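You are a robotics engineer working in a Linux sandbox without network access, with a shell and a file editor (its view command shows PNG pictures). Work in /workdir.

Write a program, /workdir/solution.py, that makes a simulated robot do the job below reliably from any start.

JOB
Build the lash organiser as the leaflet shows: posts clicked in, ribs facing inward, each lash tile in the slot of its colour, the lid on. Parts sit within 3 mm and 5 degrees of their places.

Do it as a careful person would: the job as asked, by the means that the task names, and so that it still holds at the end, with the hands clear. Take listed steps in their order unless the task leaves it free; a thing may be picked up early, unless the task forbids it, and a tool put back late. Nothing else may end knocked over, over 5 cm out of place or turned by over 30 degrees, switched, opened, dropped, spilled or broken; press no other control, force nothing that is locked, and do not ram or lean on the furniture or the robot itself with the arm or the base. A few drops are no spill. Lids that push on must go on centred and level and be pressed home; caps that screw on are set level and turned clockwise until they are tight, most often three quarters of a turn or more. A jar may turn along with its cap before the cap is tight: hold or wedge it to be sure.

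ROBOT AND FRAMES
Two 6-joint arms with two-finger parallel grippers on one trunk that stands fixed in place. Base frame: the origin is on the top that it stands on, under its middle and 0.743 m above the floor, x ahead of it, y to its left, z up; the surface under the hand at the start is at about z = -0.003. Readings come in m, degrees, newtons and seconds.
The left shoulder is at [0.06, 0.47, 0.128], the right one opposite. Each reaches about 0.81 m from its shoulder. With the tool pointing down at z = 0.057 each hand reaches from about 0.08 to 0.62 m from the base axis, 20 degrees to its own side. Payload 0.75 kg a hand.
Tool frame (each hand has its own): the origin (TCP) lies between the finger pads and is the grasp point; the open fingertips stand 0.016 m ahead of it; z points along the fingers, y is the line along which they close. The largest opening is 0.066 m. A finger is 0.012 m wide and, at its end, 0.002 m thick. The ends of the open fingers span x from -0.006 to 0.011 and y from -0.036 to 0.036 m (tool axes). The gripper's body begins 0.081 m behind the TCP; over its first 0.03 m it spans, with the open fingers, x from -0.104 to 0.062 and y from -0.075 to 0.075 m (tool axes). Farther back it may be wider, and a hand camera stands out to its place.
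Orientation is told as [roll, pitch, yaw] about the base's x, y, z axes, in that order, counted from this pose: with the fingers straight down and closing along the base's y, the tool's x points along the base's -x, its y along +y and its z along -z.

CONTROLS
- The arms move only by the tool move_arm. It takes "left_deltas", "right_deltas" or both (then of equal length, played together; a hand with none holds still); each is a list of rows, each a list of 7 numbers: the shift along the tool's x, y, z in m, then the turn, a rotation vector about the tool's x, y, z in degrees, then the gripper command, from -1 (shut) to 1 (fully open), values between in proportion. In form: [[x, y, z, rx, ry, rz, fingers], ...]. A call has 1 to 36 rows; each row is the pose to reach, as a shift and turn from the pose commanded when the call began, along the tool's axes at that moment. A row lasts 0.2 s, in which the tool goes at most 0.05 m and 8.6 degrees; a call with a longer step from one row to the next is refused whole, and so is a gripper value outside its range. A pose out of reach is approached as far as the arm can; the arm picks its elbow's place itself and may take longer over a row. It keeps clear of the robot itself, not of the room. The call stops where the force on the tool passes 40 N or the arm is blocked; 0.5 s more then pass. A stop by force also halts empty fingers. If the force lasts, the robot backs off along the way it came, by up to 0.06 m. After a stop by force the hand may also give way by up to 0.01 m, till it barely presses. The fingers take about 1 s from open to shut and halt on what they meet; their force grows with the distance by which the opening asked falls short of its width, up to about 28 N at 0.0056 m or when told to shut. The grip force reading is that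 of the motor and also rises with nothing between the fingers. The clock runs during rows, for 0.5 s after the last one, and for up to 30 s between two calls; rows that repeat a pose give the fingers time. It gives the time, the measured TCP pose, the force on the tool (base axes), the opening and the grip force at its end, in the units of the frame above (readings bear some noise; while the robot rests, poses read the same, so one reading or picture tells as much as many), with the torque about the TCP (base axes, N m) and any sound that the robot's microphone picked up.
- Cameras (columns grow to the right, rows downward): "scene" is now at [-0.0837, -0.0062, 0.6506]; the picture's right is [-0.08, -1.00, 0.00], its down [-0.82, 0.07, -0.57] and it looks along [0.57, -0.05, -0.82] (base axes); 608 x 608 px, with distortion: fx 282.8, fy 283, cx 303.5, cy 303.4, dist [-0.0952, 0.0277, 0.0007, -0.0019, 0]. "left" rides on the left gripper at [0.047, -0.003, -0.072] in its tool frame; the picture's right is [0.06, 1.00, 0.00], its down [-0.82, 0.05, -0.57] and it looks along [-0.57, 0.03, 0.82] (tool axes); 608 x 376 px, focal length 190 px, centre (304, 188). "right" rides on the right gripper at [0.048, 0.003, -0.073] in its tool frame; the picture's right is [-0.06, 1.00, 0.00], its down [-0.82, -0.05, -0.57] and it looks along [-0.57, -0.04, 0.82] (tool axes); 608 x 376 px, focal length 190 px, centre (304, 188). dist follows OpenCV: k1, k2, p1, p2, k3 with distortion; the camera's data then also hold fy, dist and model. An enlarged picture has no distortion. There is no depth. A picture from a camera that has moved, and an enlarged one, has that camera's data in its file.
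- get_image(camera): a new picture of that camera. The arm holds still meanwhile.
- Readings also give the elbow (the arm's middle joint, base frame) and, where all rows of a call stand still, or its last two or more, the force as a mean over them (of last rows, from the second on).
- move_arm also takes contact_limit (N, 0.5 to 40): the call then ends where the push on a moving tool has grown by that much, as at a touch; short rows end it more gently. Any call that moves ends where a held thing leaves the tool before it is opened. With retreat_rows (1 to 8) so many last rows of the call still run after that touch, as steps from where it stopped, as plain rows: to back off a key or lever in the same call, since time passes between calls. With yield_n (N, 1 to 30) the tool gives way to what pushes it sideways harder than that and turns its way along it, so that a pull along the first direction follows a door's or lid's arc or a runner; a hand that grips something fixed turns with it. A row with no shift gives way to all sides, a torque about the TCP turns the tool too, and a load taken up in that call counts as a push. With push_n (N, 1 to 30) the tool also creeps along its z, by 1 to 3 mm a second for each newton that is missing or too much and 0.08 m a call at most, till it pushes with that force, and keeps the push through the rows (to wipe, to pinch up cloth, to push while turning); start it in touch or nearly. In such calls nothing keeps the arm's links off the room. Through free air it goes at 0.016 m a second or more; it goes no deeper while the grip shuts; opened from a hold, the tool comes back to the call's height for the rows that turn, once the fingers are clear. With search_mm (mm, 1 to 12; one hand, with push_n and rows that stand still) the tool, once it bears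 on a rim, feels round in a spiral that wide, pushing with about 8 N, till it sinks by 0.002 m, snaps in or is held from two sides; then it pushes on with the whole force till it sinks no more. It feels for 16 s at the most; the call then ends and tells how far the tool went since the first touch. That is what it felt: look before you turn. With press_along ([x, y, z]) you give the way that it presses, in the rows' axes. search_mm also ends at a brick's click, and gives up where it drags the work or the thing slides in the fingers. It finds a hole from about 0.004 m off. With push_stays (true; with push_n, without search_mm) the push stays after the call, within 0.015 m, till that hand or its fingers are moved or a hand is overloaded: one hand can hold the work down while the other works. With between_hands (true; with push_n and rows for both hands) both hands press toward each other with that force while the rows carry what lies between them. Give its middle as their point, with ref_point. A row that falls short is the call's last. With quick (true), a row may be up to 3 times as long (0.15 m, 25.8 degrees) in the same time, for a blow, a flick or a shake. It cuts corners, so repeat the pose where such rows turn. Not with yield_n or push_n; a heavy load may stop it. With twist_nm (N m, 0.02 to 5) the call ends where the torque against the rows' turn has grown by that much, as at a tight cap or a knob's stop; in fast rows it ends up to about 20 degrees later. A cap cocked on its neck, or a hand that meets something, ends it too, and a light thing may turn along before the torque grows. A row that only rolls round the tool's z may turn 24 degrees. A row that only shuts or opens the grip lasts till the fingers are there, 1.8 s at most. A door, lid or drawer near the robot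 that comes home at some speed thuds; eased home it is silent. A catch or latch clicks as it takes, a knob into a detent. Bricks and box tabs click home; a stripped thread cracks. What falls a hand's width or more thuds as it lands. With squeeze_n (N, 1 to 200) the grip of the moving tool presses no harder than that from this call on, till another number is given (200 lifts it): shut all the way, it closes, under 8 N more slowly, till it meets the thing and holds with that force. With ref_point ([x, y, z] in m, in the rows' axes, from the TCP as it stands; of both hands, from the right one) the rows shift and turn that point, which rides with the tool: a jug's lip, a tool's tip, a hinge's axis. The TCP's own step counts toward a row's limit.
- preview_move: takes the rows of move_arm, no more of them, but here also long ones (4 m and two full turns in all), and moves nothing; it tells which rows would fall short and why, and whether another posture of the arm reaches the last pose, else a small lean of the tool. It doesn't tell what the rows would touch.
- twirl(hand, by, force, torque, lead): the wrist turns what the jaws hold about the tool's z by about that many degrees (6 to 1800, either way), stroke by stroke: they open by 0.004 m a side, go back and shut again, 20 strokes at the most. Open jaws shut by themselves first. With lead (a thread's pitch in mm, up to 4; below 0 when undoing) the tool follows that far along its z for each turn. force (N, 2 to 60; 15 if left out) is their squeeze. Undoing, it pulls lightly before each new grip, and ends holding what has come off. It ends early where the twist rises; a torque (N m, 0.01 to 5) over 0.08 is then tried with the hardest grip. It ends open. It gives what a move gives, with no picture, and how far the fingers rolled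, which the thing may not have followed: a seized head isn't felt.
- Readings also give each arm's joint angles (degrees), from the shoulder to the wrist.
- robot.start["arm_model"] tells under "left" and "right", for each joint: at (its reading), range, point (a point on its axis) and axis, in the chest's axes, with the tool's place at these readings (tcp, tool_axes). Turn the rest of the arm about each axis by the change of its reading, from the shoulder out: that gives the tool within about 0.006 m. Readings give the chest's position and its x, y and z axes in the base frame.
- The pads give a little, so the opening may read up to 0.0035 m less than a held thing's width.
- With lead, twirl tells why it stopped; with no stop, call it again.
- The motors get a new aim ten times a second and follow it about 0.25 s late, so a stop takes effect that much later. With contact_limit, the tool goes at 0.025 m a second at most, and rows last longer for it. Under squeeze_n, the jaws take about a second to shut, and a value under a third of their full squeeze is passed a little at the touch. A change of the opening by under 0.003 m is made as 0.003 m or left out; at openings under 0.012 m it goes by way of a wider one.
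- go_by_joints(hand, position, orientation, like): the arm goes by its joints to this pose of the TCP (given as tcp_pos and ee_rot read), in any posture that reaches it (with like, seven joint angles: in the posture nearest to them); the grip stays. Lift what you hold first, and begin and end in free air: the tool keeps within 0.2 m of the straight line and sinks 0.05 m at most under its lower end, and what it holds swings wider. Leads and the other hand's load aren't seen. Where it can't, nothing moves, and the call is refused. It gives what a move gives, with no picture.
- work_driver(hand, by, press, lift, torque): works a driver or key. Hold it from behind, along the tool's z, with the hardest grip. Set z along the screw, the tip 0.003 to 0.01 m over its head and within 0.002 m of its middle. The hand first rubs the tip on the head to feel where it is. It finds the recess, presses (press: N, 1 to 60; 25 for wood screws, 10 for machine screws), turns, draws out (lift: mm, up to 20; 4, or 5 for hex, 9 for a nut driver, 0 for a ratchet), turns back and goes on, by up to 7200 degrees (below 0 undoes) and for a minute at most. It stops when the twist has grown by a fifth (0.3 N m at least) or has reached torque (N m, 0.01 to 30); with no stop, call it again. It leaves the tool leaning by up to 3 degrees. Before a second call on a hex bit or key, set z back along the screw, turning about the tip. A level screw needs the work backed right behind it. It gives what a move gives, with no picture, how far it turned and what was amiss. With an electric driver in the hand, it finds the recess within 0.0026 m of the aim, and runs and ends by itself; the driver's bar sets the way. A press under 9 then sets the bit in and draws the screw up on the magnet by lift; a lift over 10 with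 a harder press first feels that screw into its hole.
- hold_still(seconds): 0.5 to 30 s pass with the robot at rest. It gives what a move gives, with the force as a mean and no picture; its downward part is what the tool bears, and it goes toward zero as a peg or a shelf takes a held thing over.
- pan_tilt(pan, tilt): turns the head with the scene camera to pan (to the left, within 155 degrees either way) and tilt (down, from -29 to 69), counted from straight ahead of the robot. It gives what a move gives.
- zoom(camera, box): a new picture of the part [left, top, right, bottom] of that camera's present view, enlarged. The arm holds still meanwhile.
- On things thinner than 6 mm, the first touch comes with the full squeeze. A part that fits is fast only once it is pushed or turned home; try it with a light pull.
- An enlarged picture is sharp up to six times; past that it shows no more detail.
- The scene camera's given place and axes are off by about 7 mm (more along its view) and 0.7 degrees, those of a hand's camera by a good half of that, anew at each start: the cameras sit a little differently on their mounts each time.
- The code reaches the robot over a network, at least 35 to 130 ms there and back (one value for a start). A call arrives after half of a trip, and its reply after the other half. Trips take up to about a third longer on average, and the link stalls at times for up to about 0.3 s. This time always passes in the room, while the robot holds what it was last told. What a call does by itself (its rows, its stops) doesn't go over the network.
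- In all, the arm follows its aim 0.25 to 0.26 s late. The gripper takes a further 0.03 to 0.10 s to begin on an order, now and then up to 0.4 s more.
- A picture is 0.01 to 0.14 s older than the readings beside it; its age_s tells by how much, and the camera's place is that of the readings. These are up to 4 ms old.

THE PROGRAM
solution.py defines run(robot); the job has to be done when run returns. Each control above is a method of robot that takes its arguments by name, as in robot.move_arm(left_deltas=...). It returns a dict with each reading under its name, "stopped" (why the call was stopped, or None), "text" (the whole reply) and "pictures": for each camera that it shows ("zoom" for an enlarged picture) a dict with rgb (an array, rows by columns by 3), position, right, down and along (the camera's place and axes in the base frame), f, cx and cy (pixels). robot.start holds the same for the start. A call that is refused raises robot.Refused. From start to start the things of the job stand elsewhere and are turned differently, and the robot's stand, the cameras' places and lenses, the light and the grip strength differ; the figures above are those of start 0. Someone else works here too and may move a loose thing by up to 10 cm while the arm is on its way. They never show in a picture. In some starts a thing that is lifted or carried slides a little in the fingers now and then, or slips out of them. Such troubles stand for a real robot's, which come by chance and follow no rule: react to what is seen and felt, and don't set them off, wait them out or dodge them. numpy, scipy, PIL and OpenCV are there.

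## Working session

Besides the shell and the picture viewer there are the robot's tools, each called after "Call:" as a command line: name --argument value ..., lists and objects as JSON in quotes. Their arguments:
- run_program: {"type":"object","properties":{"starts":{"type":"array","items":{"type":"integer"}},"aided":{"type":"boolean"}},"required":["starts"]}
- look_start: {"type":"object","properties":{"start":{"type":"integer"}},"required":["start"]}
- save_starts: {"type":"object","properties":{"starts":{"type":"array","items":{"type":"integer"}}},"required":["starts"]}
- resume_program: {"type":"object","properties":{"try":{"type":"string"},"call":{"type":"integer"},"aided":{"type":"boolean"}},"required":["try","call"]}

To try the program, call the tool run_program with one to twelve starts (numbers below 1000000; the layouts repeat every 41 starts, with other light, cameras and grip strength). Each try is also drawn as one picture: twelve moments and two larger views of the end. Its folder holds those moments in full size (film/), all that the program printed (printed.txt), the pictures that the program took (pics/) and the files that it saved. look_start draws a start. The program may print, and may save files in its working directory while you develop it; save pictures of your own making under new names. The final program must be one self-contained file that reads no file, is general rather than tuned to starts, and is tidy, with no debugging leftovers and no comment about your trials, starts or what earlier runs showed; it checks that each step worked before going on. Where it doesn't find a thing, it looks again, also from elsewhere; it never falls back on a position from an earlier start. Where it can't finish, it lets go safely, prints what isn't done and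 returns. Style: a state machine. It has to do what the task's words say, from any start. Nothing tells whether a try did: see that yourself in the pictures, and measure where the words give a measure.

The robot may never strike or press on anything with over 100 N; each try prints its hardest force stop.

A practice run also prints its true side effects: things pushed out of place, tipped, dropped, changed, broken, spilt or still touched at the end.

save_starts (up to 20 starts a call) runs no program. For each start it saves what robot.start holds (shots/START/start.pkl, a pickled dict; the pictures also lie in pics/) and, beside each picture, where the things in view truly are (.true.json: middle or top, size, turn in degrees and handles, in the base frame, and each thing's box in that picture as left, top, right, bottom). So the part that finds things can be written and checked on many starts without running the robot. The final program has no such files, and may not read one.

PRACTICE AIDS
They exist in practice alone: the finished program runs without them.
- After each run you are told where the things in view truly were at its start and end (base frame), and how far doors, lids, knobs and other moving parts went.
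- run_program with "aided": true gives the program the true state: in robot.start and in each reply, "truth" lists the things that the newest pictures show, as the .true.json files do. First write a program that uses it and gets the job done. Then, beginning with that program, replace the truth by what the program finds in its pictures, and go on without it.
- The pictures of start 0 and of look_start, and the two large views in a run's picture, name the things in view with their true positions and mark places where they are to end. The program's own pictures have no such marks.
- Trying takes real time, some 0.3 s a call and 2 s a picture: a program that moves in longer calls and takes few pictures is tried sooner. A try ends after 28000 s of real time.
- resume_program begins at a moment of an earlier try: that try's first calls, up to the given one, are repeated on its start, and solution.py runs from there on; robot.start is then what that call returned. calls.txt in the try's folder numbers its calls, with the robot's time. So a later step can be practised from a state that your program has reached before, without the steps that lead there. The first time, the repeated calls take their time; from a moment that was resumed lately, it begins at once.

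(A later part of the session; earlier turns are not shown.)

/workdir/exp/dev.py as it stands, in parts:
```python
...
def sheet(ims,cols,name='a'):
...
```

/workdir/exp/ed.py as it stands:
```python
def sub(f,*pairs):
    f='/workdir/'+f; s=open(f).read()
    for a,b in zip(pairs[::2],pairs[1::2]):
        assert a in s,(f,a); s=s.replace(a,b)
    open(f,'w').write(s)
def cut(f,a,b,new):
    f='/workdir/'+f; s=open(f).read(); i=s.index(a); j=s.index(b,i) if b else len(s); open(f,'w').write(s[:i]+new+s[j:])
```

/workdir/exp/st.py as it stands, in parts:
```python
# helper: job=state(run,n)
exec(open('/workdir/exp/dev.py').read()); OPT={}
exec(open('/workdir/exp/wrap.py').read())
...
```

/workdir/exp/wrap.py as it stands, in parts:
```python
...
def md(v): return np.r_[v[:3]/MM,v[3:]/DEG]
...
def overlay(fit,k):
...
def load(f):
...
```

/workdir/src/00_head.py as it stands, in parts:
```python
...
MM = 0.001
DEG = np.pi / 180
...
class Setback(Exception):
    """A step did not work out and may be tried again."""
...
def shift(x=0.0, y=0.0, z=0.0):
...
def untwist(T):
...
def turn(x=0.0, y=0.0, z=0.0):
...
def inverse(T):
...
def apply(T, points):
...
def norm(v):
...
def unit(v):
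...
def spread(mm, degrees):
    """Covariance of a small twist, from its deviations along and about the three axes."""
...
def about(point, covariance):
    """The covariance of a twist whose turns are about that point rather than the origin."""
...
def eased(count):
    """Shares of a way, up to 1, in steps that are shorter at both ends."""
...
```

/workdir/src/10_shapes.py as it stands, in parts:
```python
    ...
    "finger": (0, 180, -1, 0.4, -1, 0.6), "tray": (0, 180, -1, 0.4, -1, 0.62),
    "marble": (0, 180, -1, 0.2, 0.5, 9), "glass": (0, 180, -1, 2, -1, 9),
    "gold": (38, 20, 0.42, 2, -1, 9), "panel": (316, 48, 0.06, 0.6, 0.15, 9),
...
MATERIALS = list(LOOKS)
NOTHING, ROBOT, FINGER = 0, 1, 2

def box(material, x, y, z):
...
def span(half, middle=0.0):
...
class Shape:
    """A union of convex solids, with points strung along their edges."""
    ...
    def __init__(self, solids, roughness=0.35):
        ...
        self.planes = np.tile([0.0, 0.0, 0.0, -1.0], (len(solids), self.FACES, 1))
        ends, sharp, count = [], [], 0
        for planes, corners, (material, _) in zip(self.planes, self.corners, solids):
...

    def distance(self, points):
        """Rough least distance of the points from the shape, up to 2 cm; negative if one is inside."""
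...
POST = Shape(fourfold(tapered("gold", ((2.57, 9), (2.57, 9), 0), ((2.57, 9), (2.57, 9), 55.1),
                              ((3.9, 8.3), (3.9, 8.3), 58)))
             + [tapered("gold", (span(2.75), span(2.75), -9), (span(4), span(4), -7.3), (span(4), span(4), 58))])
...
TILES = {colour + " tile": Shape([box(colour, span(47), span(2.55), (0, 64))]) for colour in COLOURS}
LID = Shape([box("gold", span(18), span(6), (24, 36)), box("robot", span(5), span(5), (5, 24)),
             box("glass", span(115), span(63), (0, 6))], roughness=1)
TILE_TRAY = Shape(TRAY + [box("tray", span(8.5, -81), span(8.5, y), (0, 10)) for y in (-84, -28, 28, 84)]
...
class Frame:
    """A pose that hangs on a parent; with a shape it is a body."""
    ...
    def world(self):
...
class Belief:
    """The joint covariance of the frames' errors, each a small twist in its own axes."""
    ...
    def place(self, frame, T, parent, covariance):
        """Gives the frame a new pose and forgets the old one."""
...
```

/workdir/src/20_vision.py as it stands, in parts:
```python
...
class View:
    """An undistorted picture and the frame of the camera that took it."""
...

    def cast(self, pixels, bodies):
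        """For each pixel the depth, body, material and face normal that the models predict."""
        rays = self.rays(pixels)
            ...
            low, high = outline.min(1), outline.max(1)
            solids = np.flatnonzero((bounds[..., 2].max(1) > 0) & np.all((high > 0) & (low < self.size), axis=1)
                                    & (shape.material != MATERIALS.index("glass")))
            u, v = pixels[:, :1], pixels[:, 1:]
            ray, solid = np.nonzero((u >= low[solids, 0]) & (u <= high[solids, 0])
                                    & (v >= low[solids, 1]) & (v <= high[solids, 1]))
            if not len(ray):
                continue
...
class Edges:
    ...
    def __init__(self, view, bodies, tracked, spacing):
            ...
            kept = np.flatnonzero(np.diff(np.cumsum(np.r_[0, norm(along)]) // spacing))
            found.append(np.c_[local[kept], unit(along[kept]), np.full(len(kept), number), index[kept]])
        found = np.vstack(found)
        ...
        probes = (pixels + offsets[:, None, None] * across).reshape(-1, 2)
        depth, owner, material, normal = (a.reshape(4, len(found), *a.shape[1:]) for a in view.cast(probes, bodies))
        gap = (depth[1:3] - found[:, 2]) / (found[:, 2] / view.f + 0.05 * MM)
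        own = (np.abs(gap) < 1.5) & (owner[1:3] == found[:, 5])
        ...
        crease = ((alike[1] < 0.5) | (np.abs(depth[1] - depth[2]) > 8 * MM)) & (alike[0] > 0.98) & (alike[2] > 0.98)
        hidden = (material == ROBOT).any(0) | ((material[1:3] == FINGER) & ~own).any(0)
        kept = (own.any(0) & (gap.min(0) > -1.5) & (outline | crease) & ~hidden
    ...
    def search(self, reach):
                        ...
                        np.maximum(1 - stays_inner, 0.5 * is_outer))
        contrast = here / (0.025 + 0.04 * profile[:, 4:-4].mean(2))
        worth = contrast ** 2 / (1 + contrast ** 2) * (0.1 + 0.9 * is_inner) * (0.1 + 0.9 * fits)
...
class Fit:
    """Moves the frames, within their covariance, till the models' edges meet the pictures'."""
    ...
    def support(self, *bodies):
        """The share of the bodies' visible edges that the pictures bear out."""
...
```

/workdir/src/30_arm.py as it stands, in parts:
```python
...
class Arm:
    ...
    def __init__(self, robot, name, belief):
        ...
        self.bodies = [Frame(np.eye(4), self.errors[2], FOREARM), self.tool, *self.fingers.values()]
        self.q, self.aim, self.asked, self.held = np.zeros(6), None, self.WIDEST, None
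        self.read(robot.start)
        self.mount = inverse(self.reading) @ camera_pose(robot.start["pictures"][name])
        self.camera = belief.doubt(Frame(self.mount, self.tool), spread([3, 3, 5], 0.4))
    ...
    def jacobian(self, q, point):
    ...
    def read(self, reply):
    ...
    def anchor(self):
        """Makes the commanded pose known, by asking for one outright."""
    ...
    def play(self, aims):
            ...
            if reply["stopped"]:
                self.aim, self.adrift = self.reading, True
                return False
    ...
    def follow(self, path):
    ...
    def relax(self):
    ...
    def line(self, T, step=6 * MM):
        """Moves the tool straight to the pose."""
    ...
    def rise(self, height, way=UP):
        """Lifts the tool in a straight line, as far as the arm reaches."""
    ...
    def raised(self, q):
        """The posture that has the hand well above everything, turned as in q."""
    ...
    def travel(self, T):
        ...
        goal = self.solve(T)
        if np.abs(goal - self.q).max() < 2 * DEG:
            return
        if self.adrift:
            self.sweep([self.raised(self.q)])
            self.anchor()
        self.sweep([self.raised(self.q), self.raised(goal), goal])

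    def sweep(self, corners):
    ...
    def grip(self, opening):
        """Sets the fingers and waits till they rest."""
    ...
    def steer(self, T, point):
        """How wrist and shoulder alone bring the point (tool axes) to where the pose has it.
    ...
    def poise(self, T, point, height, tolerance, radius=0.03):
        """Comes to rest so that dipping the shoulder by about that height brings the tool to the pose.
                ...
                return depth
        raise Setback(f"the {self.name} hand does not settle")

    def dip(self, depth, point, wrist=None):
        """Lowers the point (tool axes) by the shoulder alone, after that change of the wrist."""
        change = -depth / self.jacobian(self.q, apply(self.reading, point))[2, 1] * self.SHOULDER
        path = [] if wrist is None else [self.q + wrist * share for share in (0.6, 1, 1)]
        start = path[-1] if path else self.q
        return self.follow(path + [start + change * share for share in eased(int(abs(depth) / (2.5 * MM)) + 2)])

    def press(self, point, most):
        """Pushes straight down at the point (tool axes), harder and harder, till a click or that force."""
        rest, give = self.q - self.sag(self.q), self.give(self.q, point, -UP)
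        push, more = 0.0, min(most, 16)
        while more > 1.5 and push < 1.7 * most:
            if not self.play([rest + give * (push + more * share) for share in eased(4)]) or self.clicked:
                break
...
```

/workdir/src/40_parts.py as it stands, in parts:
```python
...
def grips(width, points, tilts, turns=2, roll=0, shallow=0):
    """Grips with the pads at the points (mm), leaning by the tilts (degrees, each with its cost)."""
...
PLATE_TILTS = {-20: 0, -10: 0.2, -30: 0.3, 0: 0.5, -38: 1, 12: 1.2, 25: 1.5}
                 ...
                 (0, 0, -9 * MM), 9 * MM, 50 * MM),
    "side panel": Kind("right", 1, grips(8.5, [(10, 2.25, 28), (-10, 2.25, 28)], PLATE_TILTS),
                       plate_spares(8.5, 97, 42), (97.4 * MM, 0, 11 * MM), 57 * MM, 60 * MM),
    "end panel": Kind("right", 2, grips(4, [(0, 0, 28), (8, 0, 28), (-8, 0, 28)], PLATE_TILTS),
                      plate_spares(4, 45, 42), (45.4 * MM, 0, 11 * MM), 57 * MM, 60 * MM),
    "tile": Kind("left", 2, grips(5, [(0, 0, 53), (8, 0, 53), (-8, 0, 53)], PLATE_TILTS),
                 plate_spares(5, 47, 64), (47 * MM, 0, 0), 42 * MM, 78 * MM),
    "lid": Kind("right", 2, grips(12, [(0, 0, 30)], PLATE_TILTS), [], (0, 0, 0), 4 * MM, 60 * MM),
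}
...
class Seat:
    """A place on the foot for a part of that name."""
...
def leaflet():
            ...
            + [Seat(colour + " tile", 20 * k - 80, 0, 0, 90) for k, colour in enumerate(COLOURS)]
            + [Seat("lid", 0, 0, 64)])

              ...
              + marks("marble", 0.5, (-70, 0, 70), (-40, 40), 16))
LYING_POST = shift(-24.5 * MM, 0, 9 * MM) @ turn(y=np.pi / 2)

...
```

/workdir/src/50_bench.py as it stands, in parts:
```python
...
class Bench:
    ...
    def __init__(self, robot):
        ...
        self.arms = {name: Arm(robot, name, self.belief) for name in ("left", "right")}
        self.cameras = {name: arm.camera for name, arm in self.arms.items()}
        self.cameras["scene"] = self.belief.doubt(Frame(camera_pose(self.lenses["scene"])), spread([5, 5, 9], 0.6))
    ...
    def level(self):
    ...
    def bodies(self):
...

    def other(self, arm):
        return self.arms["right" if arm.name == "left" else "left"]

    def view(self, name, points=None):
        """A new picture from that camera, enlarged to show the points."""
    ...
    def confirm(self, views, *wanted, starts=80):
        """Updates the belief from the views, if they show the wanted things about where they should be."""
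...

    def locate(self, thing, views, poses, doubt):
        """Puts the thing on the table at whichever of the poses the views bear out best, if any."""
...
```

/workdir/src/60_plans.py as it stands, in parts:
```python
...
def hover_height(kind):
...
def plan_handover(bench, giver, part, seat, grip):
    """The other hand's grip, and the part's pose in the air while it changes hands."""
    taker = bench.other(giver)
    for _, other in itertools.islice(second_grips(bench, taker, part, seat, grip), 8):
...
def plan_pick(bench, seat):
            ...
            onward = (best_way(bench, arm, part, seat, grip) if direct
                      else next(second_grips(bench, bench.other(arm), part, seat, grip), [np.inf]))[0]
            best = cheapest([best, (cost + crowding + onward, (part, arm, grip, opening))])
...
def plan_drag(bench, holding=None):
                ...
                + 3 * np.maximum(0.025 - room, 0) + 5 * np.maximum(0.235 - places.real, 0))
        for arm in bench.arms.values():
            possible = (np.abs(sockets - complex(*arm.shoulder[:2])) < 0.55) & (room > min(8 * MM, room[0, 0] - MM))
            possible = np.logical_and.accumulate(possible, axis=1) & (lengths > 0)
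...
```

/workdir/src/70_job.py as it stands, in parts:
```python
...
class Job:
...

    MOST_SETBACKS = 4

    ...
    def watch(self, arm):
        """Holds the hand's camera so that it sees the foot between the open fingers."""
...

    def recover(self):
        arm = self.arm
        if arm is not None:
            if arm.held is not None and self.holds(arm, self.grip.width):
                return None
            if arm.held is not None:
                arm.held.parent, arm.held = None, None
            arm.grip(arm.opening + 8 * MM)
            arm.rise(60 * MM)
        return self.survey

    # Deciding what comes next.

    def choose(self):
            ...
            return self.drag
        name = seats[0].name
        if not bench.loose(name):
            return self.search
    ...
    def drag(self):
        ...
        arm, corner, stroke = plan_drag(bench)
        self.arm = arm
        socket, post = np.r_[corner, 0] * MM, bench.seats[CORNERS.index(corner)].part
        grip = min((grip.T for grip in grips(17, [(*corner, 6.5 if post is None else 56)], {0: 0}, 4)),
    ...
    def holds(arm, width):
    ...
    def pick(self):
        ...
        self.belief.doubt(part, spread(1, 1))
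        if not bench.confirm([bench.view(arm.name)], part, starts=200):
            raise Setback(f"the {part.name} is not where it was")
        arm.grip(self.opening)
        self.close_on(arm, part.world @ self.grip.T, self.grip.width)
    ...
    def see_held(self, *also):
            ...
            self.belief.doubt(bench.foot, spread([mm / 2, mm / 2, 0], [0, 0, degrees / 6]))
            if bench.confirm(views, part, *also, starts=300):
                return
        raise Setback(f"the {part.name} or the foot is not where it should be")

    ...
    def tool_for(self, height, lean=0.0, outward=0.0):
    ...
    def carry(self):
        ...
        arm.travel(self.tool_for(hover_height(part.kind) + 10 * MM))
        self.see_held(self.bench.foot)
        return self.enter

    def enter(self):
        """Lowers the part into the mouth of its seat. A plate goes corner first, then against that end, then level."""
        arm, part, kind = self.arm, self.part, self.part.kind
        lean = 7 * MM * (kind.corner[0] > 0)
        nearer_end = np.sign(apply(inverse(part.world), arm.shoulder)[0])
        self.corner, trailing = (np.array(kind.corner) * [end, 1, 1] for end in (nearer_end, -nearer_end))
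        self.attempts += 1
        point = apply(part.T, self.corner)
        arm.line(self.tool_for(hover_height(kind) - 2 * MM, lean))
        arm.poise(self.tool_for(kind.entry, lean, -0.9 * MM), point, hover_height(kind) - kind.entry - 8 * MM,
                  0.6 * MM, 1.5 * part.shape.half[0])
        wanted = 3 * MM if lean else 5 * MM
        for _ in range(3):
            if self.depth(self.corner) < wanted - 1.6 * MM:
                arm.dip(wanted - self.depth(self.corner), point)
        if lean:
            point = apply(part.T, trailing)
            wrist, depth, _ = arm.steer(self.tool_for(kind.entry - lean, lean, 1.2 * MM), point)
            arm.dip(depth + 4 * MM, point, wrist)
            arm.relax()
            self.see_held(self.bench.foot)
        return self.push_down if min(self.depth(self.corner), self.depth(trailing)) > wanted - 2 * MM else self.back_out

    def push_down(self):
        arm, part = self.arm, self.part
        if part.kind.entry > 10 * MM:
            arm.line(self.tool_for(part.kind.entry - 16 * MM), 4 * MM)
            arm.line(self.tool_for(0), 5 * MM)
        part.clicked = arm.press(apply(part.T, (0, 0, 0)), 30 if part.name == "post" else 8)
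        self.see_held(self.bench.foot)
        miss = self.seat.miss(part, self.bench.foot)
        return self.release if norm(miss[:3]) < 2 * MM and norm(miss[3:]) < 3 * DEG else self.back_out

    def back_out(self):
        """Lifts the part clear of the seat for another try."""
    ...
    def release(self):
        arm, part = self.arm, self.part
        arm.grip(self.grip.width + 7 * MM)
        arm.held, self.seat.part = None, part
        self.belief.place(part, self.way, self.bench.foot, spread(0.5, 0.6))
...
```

```bash
cd /workdir && cat > /tmp/e.py <<'E'
import sys; sys.path.insert(0,'/workdir/exp')
from ed import *
sub('src/10_shapes.py',
'''LID = Shape([box("gold", span(18), span(6), (24, 36)), box("robot", span(5), span(5), (5, 24)),
             box("glass", span(115), span(63), (0, 6))], roughness=1)''',
'''LID = Shape([box("gold", span(19.5), span(6.5), (20.5, 35.5)), box("robot", span(5), span(5), (12, 20.5)),
             box("glass", span(115), span(63), (0, 12))], roughness=0.45)''',
'"glass": (0, 180, -1, 2, -1, 9)','"glass": (0, 180, -1, 0.45, -1, 9)',
'NOTHING, ROBOT, FINGER = 0, 1, 2','NOTHING, ROBOT, FINGER, GLASS = map(MATERIALS.index, ("nothing", "robot", "finger", "glass"))')
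sub('src/20_vision.py',
'''    def cast(self, pixels, bodies):
        """For each pixel the depth, body, material and face normal that the models predict."""''',
'''    def cast(self, pixels, bodies, sees_glass):
        """For each pixel the depth, body, material and face normal that the models predict."""''',
'''np.all((high > 0) & (low < self.size), axis=1)
                                    & (shape.material != MATERIALS.index("glass")))''','''np.all((high > 0) & (low < self.size), axis=1))''',
'''            ray, solid = np.nonzero((u >= low[solids, 0]) & (u <= high[solids, 0])
                                    & (v >= low[solids, 1]) & (v <= high[solids, 1]))''',
'''            ray, solid = np.nonzero((u >= low[solids, 0]) & (u <= high[solids, 0])
                                    & (v >= low[solids, 1]) & (v <= high[solids, 1])
                                    & (sees_glass[:, None] | (shape.material[solids] != GLASS)))''',
'''            found.append(np.c_[local[kept], unit(along[kept]), np.full(len(kept), number), index[kept]])''',
'''            found.append(np.c_[local[kept], unit(along[kept]), np.full(len(kept), number), index[kept],
                               body.shape.glassy[index[kept]]])''',
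'''        depth, owner, material, normal = (a.reshape(4, len(found), *a.shape[1:]) for a in view.cast(probes, bodies))''',
'''        depth, owner, material, normal = (a.reshape(4, len(found), *a.shape[1:])
                                          for a in view.cast(probes, bodies, np.tile(found[:, 7] > 0, 4)))''',
'''        hidden = (material == ROBOT)''','''        crease &= material[1] != GLASS
        hidden = (material == ROBOT)''',
'''        contrast = here / (0.025''','''        fits[self.inner == GLASS] = 1
        contrast = here / (0.025''')
cut('src/10_shapes.py','        ends, sharp, count = [], [], 0','    def distance','''        edges, made_of = [], []
        for planes, corners, (material, _) in zip(self.planes, self.corners, solids):
            faces = np.unique(np.round(ConvexHull(corners).equations, 7), axis=0)[:self.FACES]
            planes[:len(faces)] = faces
            on = np.abs(corners @ faces[:, :3].T + faces[:, 3]) < 1e-6
            edges += [corners[[i, j]] for i, j in itertools.combinations(range(len(corners)), 2)
                      if (on[i] & on[j]).sum() >= 2]
            made_of += [material] * (len(edges) - len(made_of))
        edges = np.array(edges)
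        self.outline = np.vstack([np.linspace(a, b, 2 + int(norm(b - a) / (5 * MM))) for a, b in edges])
        self.centre, self.half = (edges.max((0, 1)) + edges.min((0, 1))) / 2, np.ptp(edges, axis=(0, 1)) / 2
        starts, ways = edges[:, 0], edges[:, 1] - edges[:, 0]
        pieces = np.maximum((norm(ways) / self.STEP).astype(int), 1) * ~np.isin(made_of, ("marble", "robot"))
        edge = np.repeat(np.arange(len(pieces)), pieces)
        self.steps = ways[edge] / pieces[edge, None]
        self.points = starts[edge] + self.steps * (np.concatenate([np.arange(n) for n in pieces]) + 0.5)[:, None]
        self.glassy = np.array(made_of)[edge] == "glass"

''')
sub('src/30_arm.py',
'''        self.q, self.aim, self.asked, self.held = np.zeros(6), None, self.WIDEST, None
''','''        self.q, self.asked, self.adrift = np.zeros(6), self.WIDEST, True
        self.held = self.twin = None
''',
'''        self.mount = inverse''','''        self.aim = self.reading
        self.mount = inverse''',
'''                self.aim, self.adrift = self.reading, True''','''                self.aim, self.adrift, self.twin.adrift = self.reading, True, True''',
'''        if np.abs(goal - self.q).max() < 2 * DEG:
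            return
        if self.adrift:
            self.sweep([self.raised(self.q)])
            self.anchor()
        self.sweep([self.raised(self.q), self.raised(goal), goal])''',
'''        if self.adrift:
            self.sweep([self.raised(self.q)])
            self.anchor()
        if np.abs(goal - self.q).max() > 2 * DEG:
            self.sweep([self.raised(self.q), self.raised(goal), goal])''',
'''        raise Setback(f"the {self.name} hand does not settle")''','''        self.adrift = True
        raise Setback(f"the {self.name} hand does not settle")''')
cut('src/30_arm.py','    def dip(','    def press(','''    def dip(self, depth, point, wrist=None):
        """Lowers the point (tool axes) by the shoulder alone, after that change of the wrist."""
        rate = -self.SHOULDER / self.jacobian(self.q, apply(self.reading, point))[2, 1]
        path = [] if wrist is None else [self.q + wrist * share for share in (0.6, 1, 1)]
        start, extra = path[-1] if path else self.q, 0.0
        self.follow(path + [start + rate * depth * share for share in eased(int(abs(depth) / (2.5 * MM)) + 2)])
        for _ in range(2):
            short = depth - (self.q - start)[1] / rate[1]
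            if short > 1.3 * MM:
                extra = min(extra + short, 4 * MM)
                self.follow([self.q + rate * (short + extra * share) for share in (0, 0.6, 1)])

''')
sub('src/40_parts.py','''grips(12, [(0, 0, 30)], PLATE_TILTS), [], (0, 0, 0), 4 * MM, 60 * MM)''','''grips(14, [(0, 0, 26)], PLATE_TILTS), [], (112 * MM, 0, 0), 8 * MM, 60 * MM)''',
'Seat("lid", 0, 0, 64)','Seat("lid", 0, 0, 60)',
'[(0, 0, 53), (8, 0, 53), (-8, 0, 53)]','[(0, 0, 50), (8, 0, 50), (-8, 0, 50)]',
'[(10, 2.25, 28), (-10, 2.25, 28)]','[(10, 2.25, 24), (-10, 2.25, 24)]',
'[(0, 0, 28), (8, 0, 28), (-8, 0, 28)]','[(0, 0, 25), (8, 0, 25), (-8, 0, 25)]',
'LYING_POST = ','END_FOR_END = shift(z=58 * MM) @ turn(x=np.pi)\nLYING_POST = ')
sub('src/50_bench.py','''        self.cameras = {name: arm''','''        self.arms["left"].twin, self.arms["right"].twin = self.arms["right"], self.arms["left"]
        self.cameras = {name: arm''',
'''    def other(self, arm):
        return self.arms["right" if arm.name == "left" else "left"]

''','',
'''    def locate(self, thing''','''    def reversed(self, views, post):
        """Whether the views show the post's peg at its other end; if so, the belief is put right."""
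        believed, supports = post.T, []
        doubt = about(post.shape.centre, spread([0.7, 0.7, 4], 1))
        for post.T in (believed, believed @ END_FOR_END):
            supports.append(Fit(views, self.bodies(), [post], Belief([(post, doubt)]), 30).support())
        if supports[1] > supports[0]:
            self.belief.place(post, post.T, post.parent, doubt)
        else:
            post.T = believed
        return supports[1] > supports[0]

    def locate(self, thing''')
sub('src/60_plans.py','bench.other(giver)','giver.twin','bench.other(arm)','arm.twin')
sub('src/70_job.py','bench.other(giver)','giver.twin','bench.other(arm)','arm.twin','MOST_SETBACKS = 4','MOST_SETBACKS = 6',
'''        if not bench.confirm([bench.view(arm.name)], part, starts=200):
            raise Setback(f"the {part.name} is not where it was")
''','''        views = [bench.view(arm.name)]
        if not bench.confirm(views, part, starts=200):
            raise Setback(f"the {part.name} is not where it was")
        if part.name == "post" and bench.reversed(views + [bench.view(arm.name, apply(part.world, POST.outline))], part):
            return self.choose
''',
'''            if bench.confirm(views, part, *also, starts=300):
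                return
''','''            if bench.confirm(views, part, *also, starts=300):
                return views
''',
'''        self.see_held(self.bench.foot)
        return self.enter
''','''        views = self.see_held(self.bench.foot)
        return self.carry if part.name == "post" and self.bench.reversed(views, part) else self.enter
''')
cut('src/70_job.py','    def enter(','    def back_out(','''    def enter(self):
        """Lowers the part into the mouth of its seat. A long one goes end first, then against that end, then level."""
        arm, part, kind = self.arm, self.part, self.part.kind
        lean, outward = 7 * MM * (kind.corner[0] > 0), -1.3 * MM if part.name == "lid" else MM
        nearer_end = np.sign(apply(inverse(part.world), arm.shoulder)[0])
        self.corner, trailing = (np.array(kind.corner) * [end, 1, 1] for end in (nearer_end, -nearer_end))
        self.attempts += 1
        point = apply(part.T, self.corner)
        arm.line(self.tool_for(hover_height(kind) - 2 * MM, lean))
        arm.poise(self.tool_for(kind.entry, lean, -0.9 * outward), point, hover_height(kind) - kind.entry - 8 * MM,
                  0.6 * MM, 1.5 * part.shape.half[0])
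        arm.dip((3 * MM if lean else 5 * MM) - self.depth(self.corner), point)
        if lean:
            point = apply(part.T, trailing)
            wrist, depth, _ = arm.steer(self.tool_for(kind.entry - lean, lean, 1.2 * outward), point)
            arm.dip(depth + 4.5 * MM, point, wrist)
            arm.relax()
            self.see_held(self.bench.foot)
        return self.push_down if min(self.depth(self.corner), self.depth(trailing)) > MM else self.back_out

    def push_down(self):
        arm, part = self.arm, self.part
        if part.kind.entry > 20 * MM:
            arm.line(self.tool_for(part.kind.entry - 16 * MM), 4 * MM)
        if part.name != "post":
            arm.line(self.tool_for(0), 5 * MM)
        part.clicked = arm.press(apply(part.T, (0, 0, 0)), 32 if part.name == "post" else 20 if part.name == "lid" else 8)
        if part.clicked:
            return self.release
        self.see_held(self.bench.foot)
        miss = np.abs(self.seat.miss(part, self.bench.foot))
        return self.release if np.all(miss < [2.7 * MM, 2 * MM, 1.5 * MM, 3 * DEG, 3 * DEG, 3 * DEG]) else self.back_out

''')
sub('src/70_job.py','''        arm.grip(self.grip.width + 7 * MM)
        arm.held, self.seat.part''','''        arm.grip(self.grip.width + 6 * MM)
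        arm.held, self.seat.part''')
E
python3 /tmp/e.py && cat > /tmp/d.py <<'E'
exec(open('/workdir/exp/st.py').read())
V,T=pickle.load(open('/tmp/lid.pkl','rb'))
views=[View(dict(rgb=c,f=f,cx=ce[0]+.5,cy=ce[1]+.5),Frame(C),1.0) for c,f,ce,C in V]
lid=Frame(T,None,LID,'lid')
fit=Fit(views,[lid],[lid],Belief([(lid,spread(3,2))]),100); print(fit.support(),md(untwist(inverse(T)@lid.T)))
sheet([overlay(fit,k) for k in (0,2,1)],2)
E
python3 /tmp/d.py
```

```text
0.7284190106692532 [3.01 0.11 0.15 0.04 0.22 0.03]
```

View /workdir/v/a.jpg

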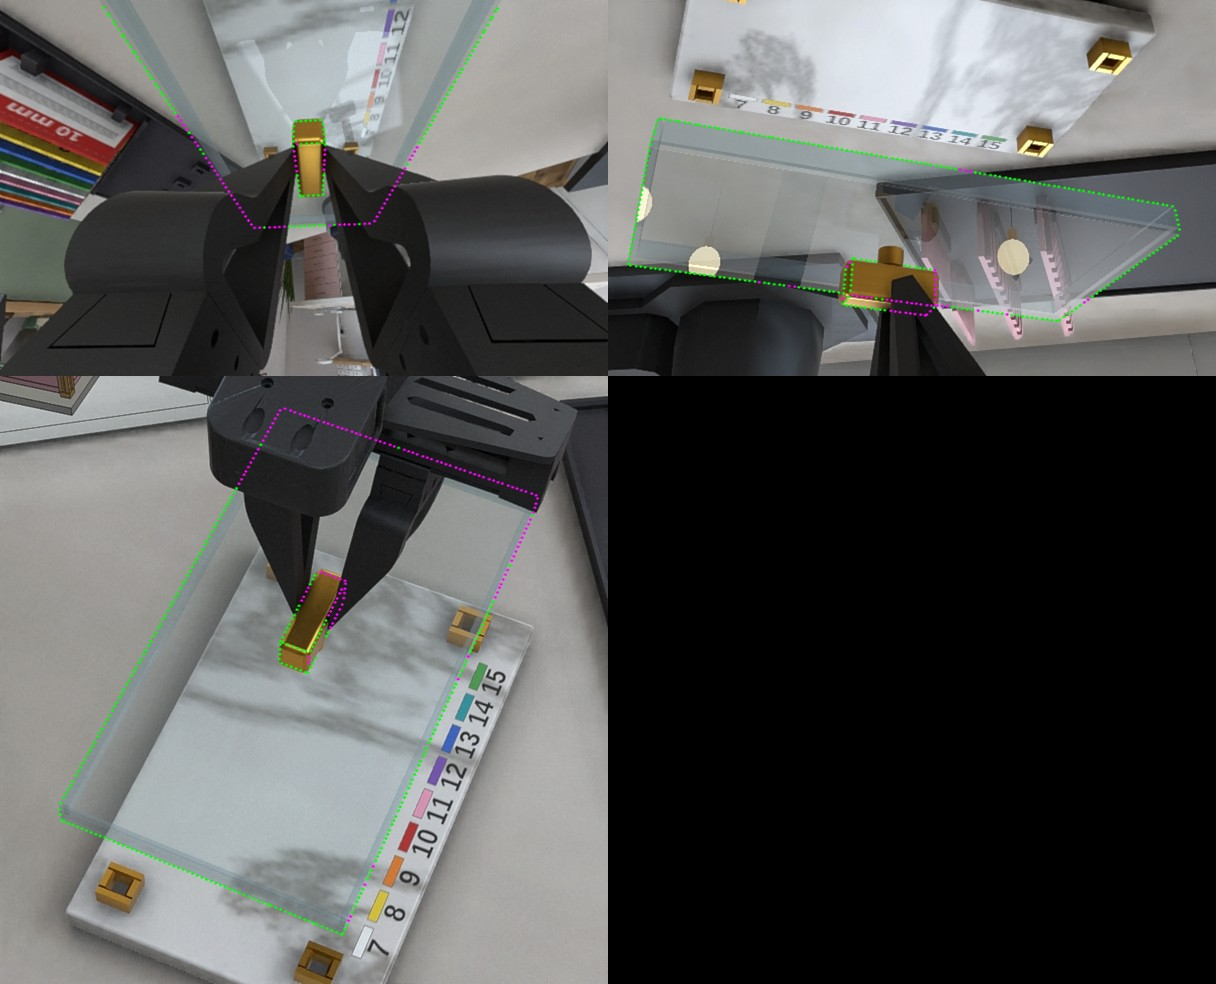

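```bash
cd /workdir && cat > /tmp/e.py <<'E'
import sys; sys.path.insert(0,'/workdir/exp')
from ed import *
cut('src/70_job.py','    def recover(','    # Deciding','''    def recover(self):
        """Frees both hands from whatever they touch; a part that is still held stays in the hand."""
        for arm in self.bench.arms.values():
            if arm.held is not None and not self.holds(arm, self.grip.width):
                arm.held.parent, arm.held = None, None
            if arm.held is None and arm.asked == 0:
                arm.grip(arm.opening + 6 * MM)
            if arm.tool.world[2, 3] < 0.15:
                arm.rise(70 * MM)
        self.attempts = 0
        return self.survey

''')
sub('src/70_job.py','''        name = seats[0].name
''','''        if self.arm is not None and self.arm.held is not None:
            self.watch(self.arm.twin)
            return self.carry
        name = seats[0].name
''','''        self.arm = arm
        socket''','''        socket''')
sub('src/60_plans.py','''        for arm in bench.arms.values():
            possible = (np.abs(sockets''','''        for arm in [arm for arm in bench.arms.values() if arm.held is None]:
            possible = (np.abs(sockets''')
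E
python3 /tmp/e.py && python3 build.py calls=1300 && cat > sm <<'E'
#!/bin/bash
# sm RUNPREFIX: one line of events per run
for d in /workdir/runs/$1_*; do echo -n "$(basename $d): "; grep -E 'SETBACK|STOPPED|back_out|thud|Traceback|REFUSED|hand_over|drag|finish|push_home' $d/dev.txt | sed -E "s/SETBACK Setback//; s/STOPPED stopped in row [0-9]+ //; s/; the commanded.*//; s/SOUND heard: //; s/hand_over/H/; s/back_out/B/; s/drag/D/; s/\] /]/; s/ +$//" | tr '\n' ' '; echo; done
E
chmod +x sm
```

```text
1757 lines
```

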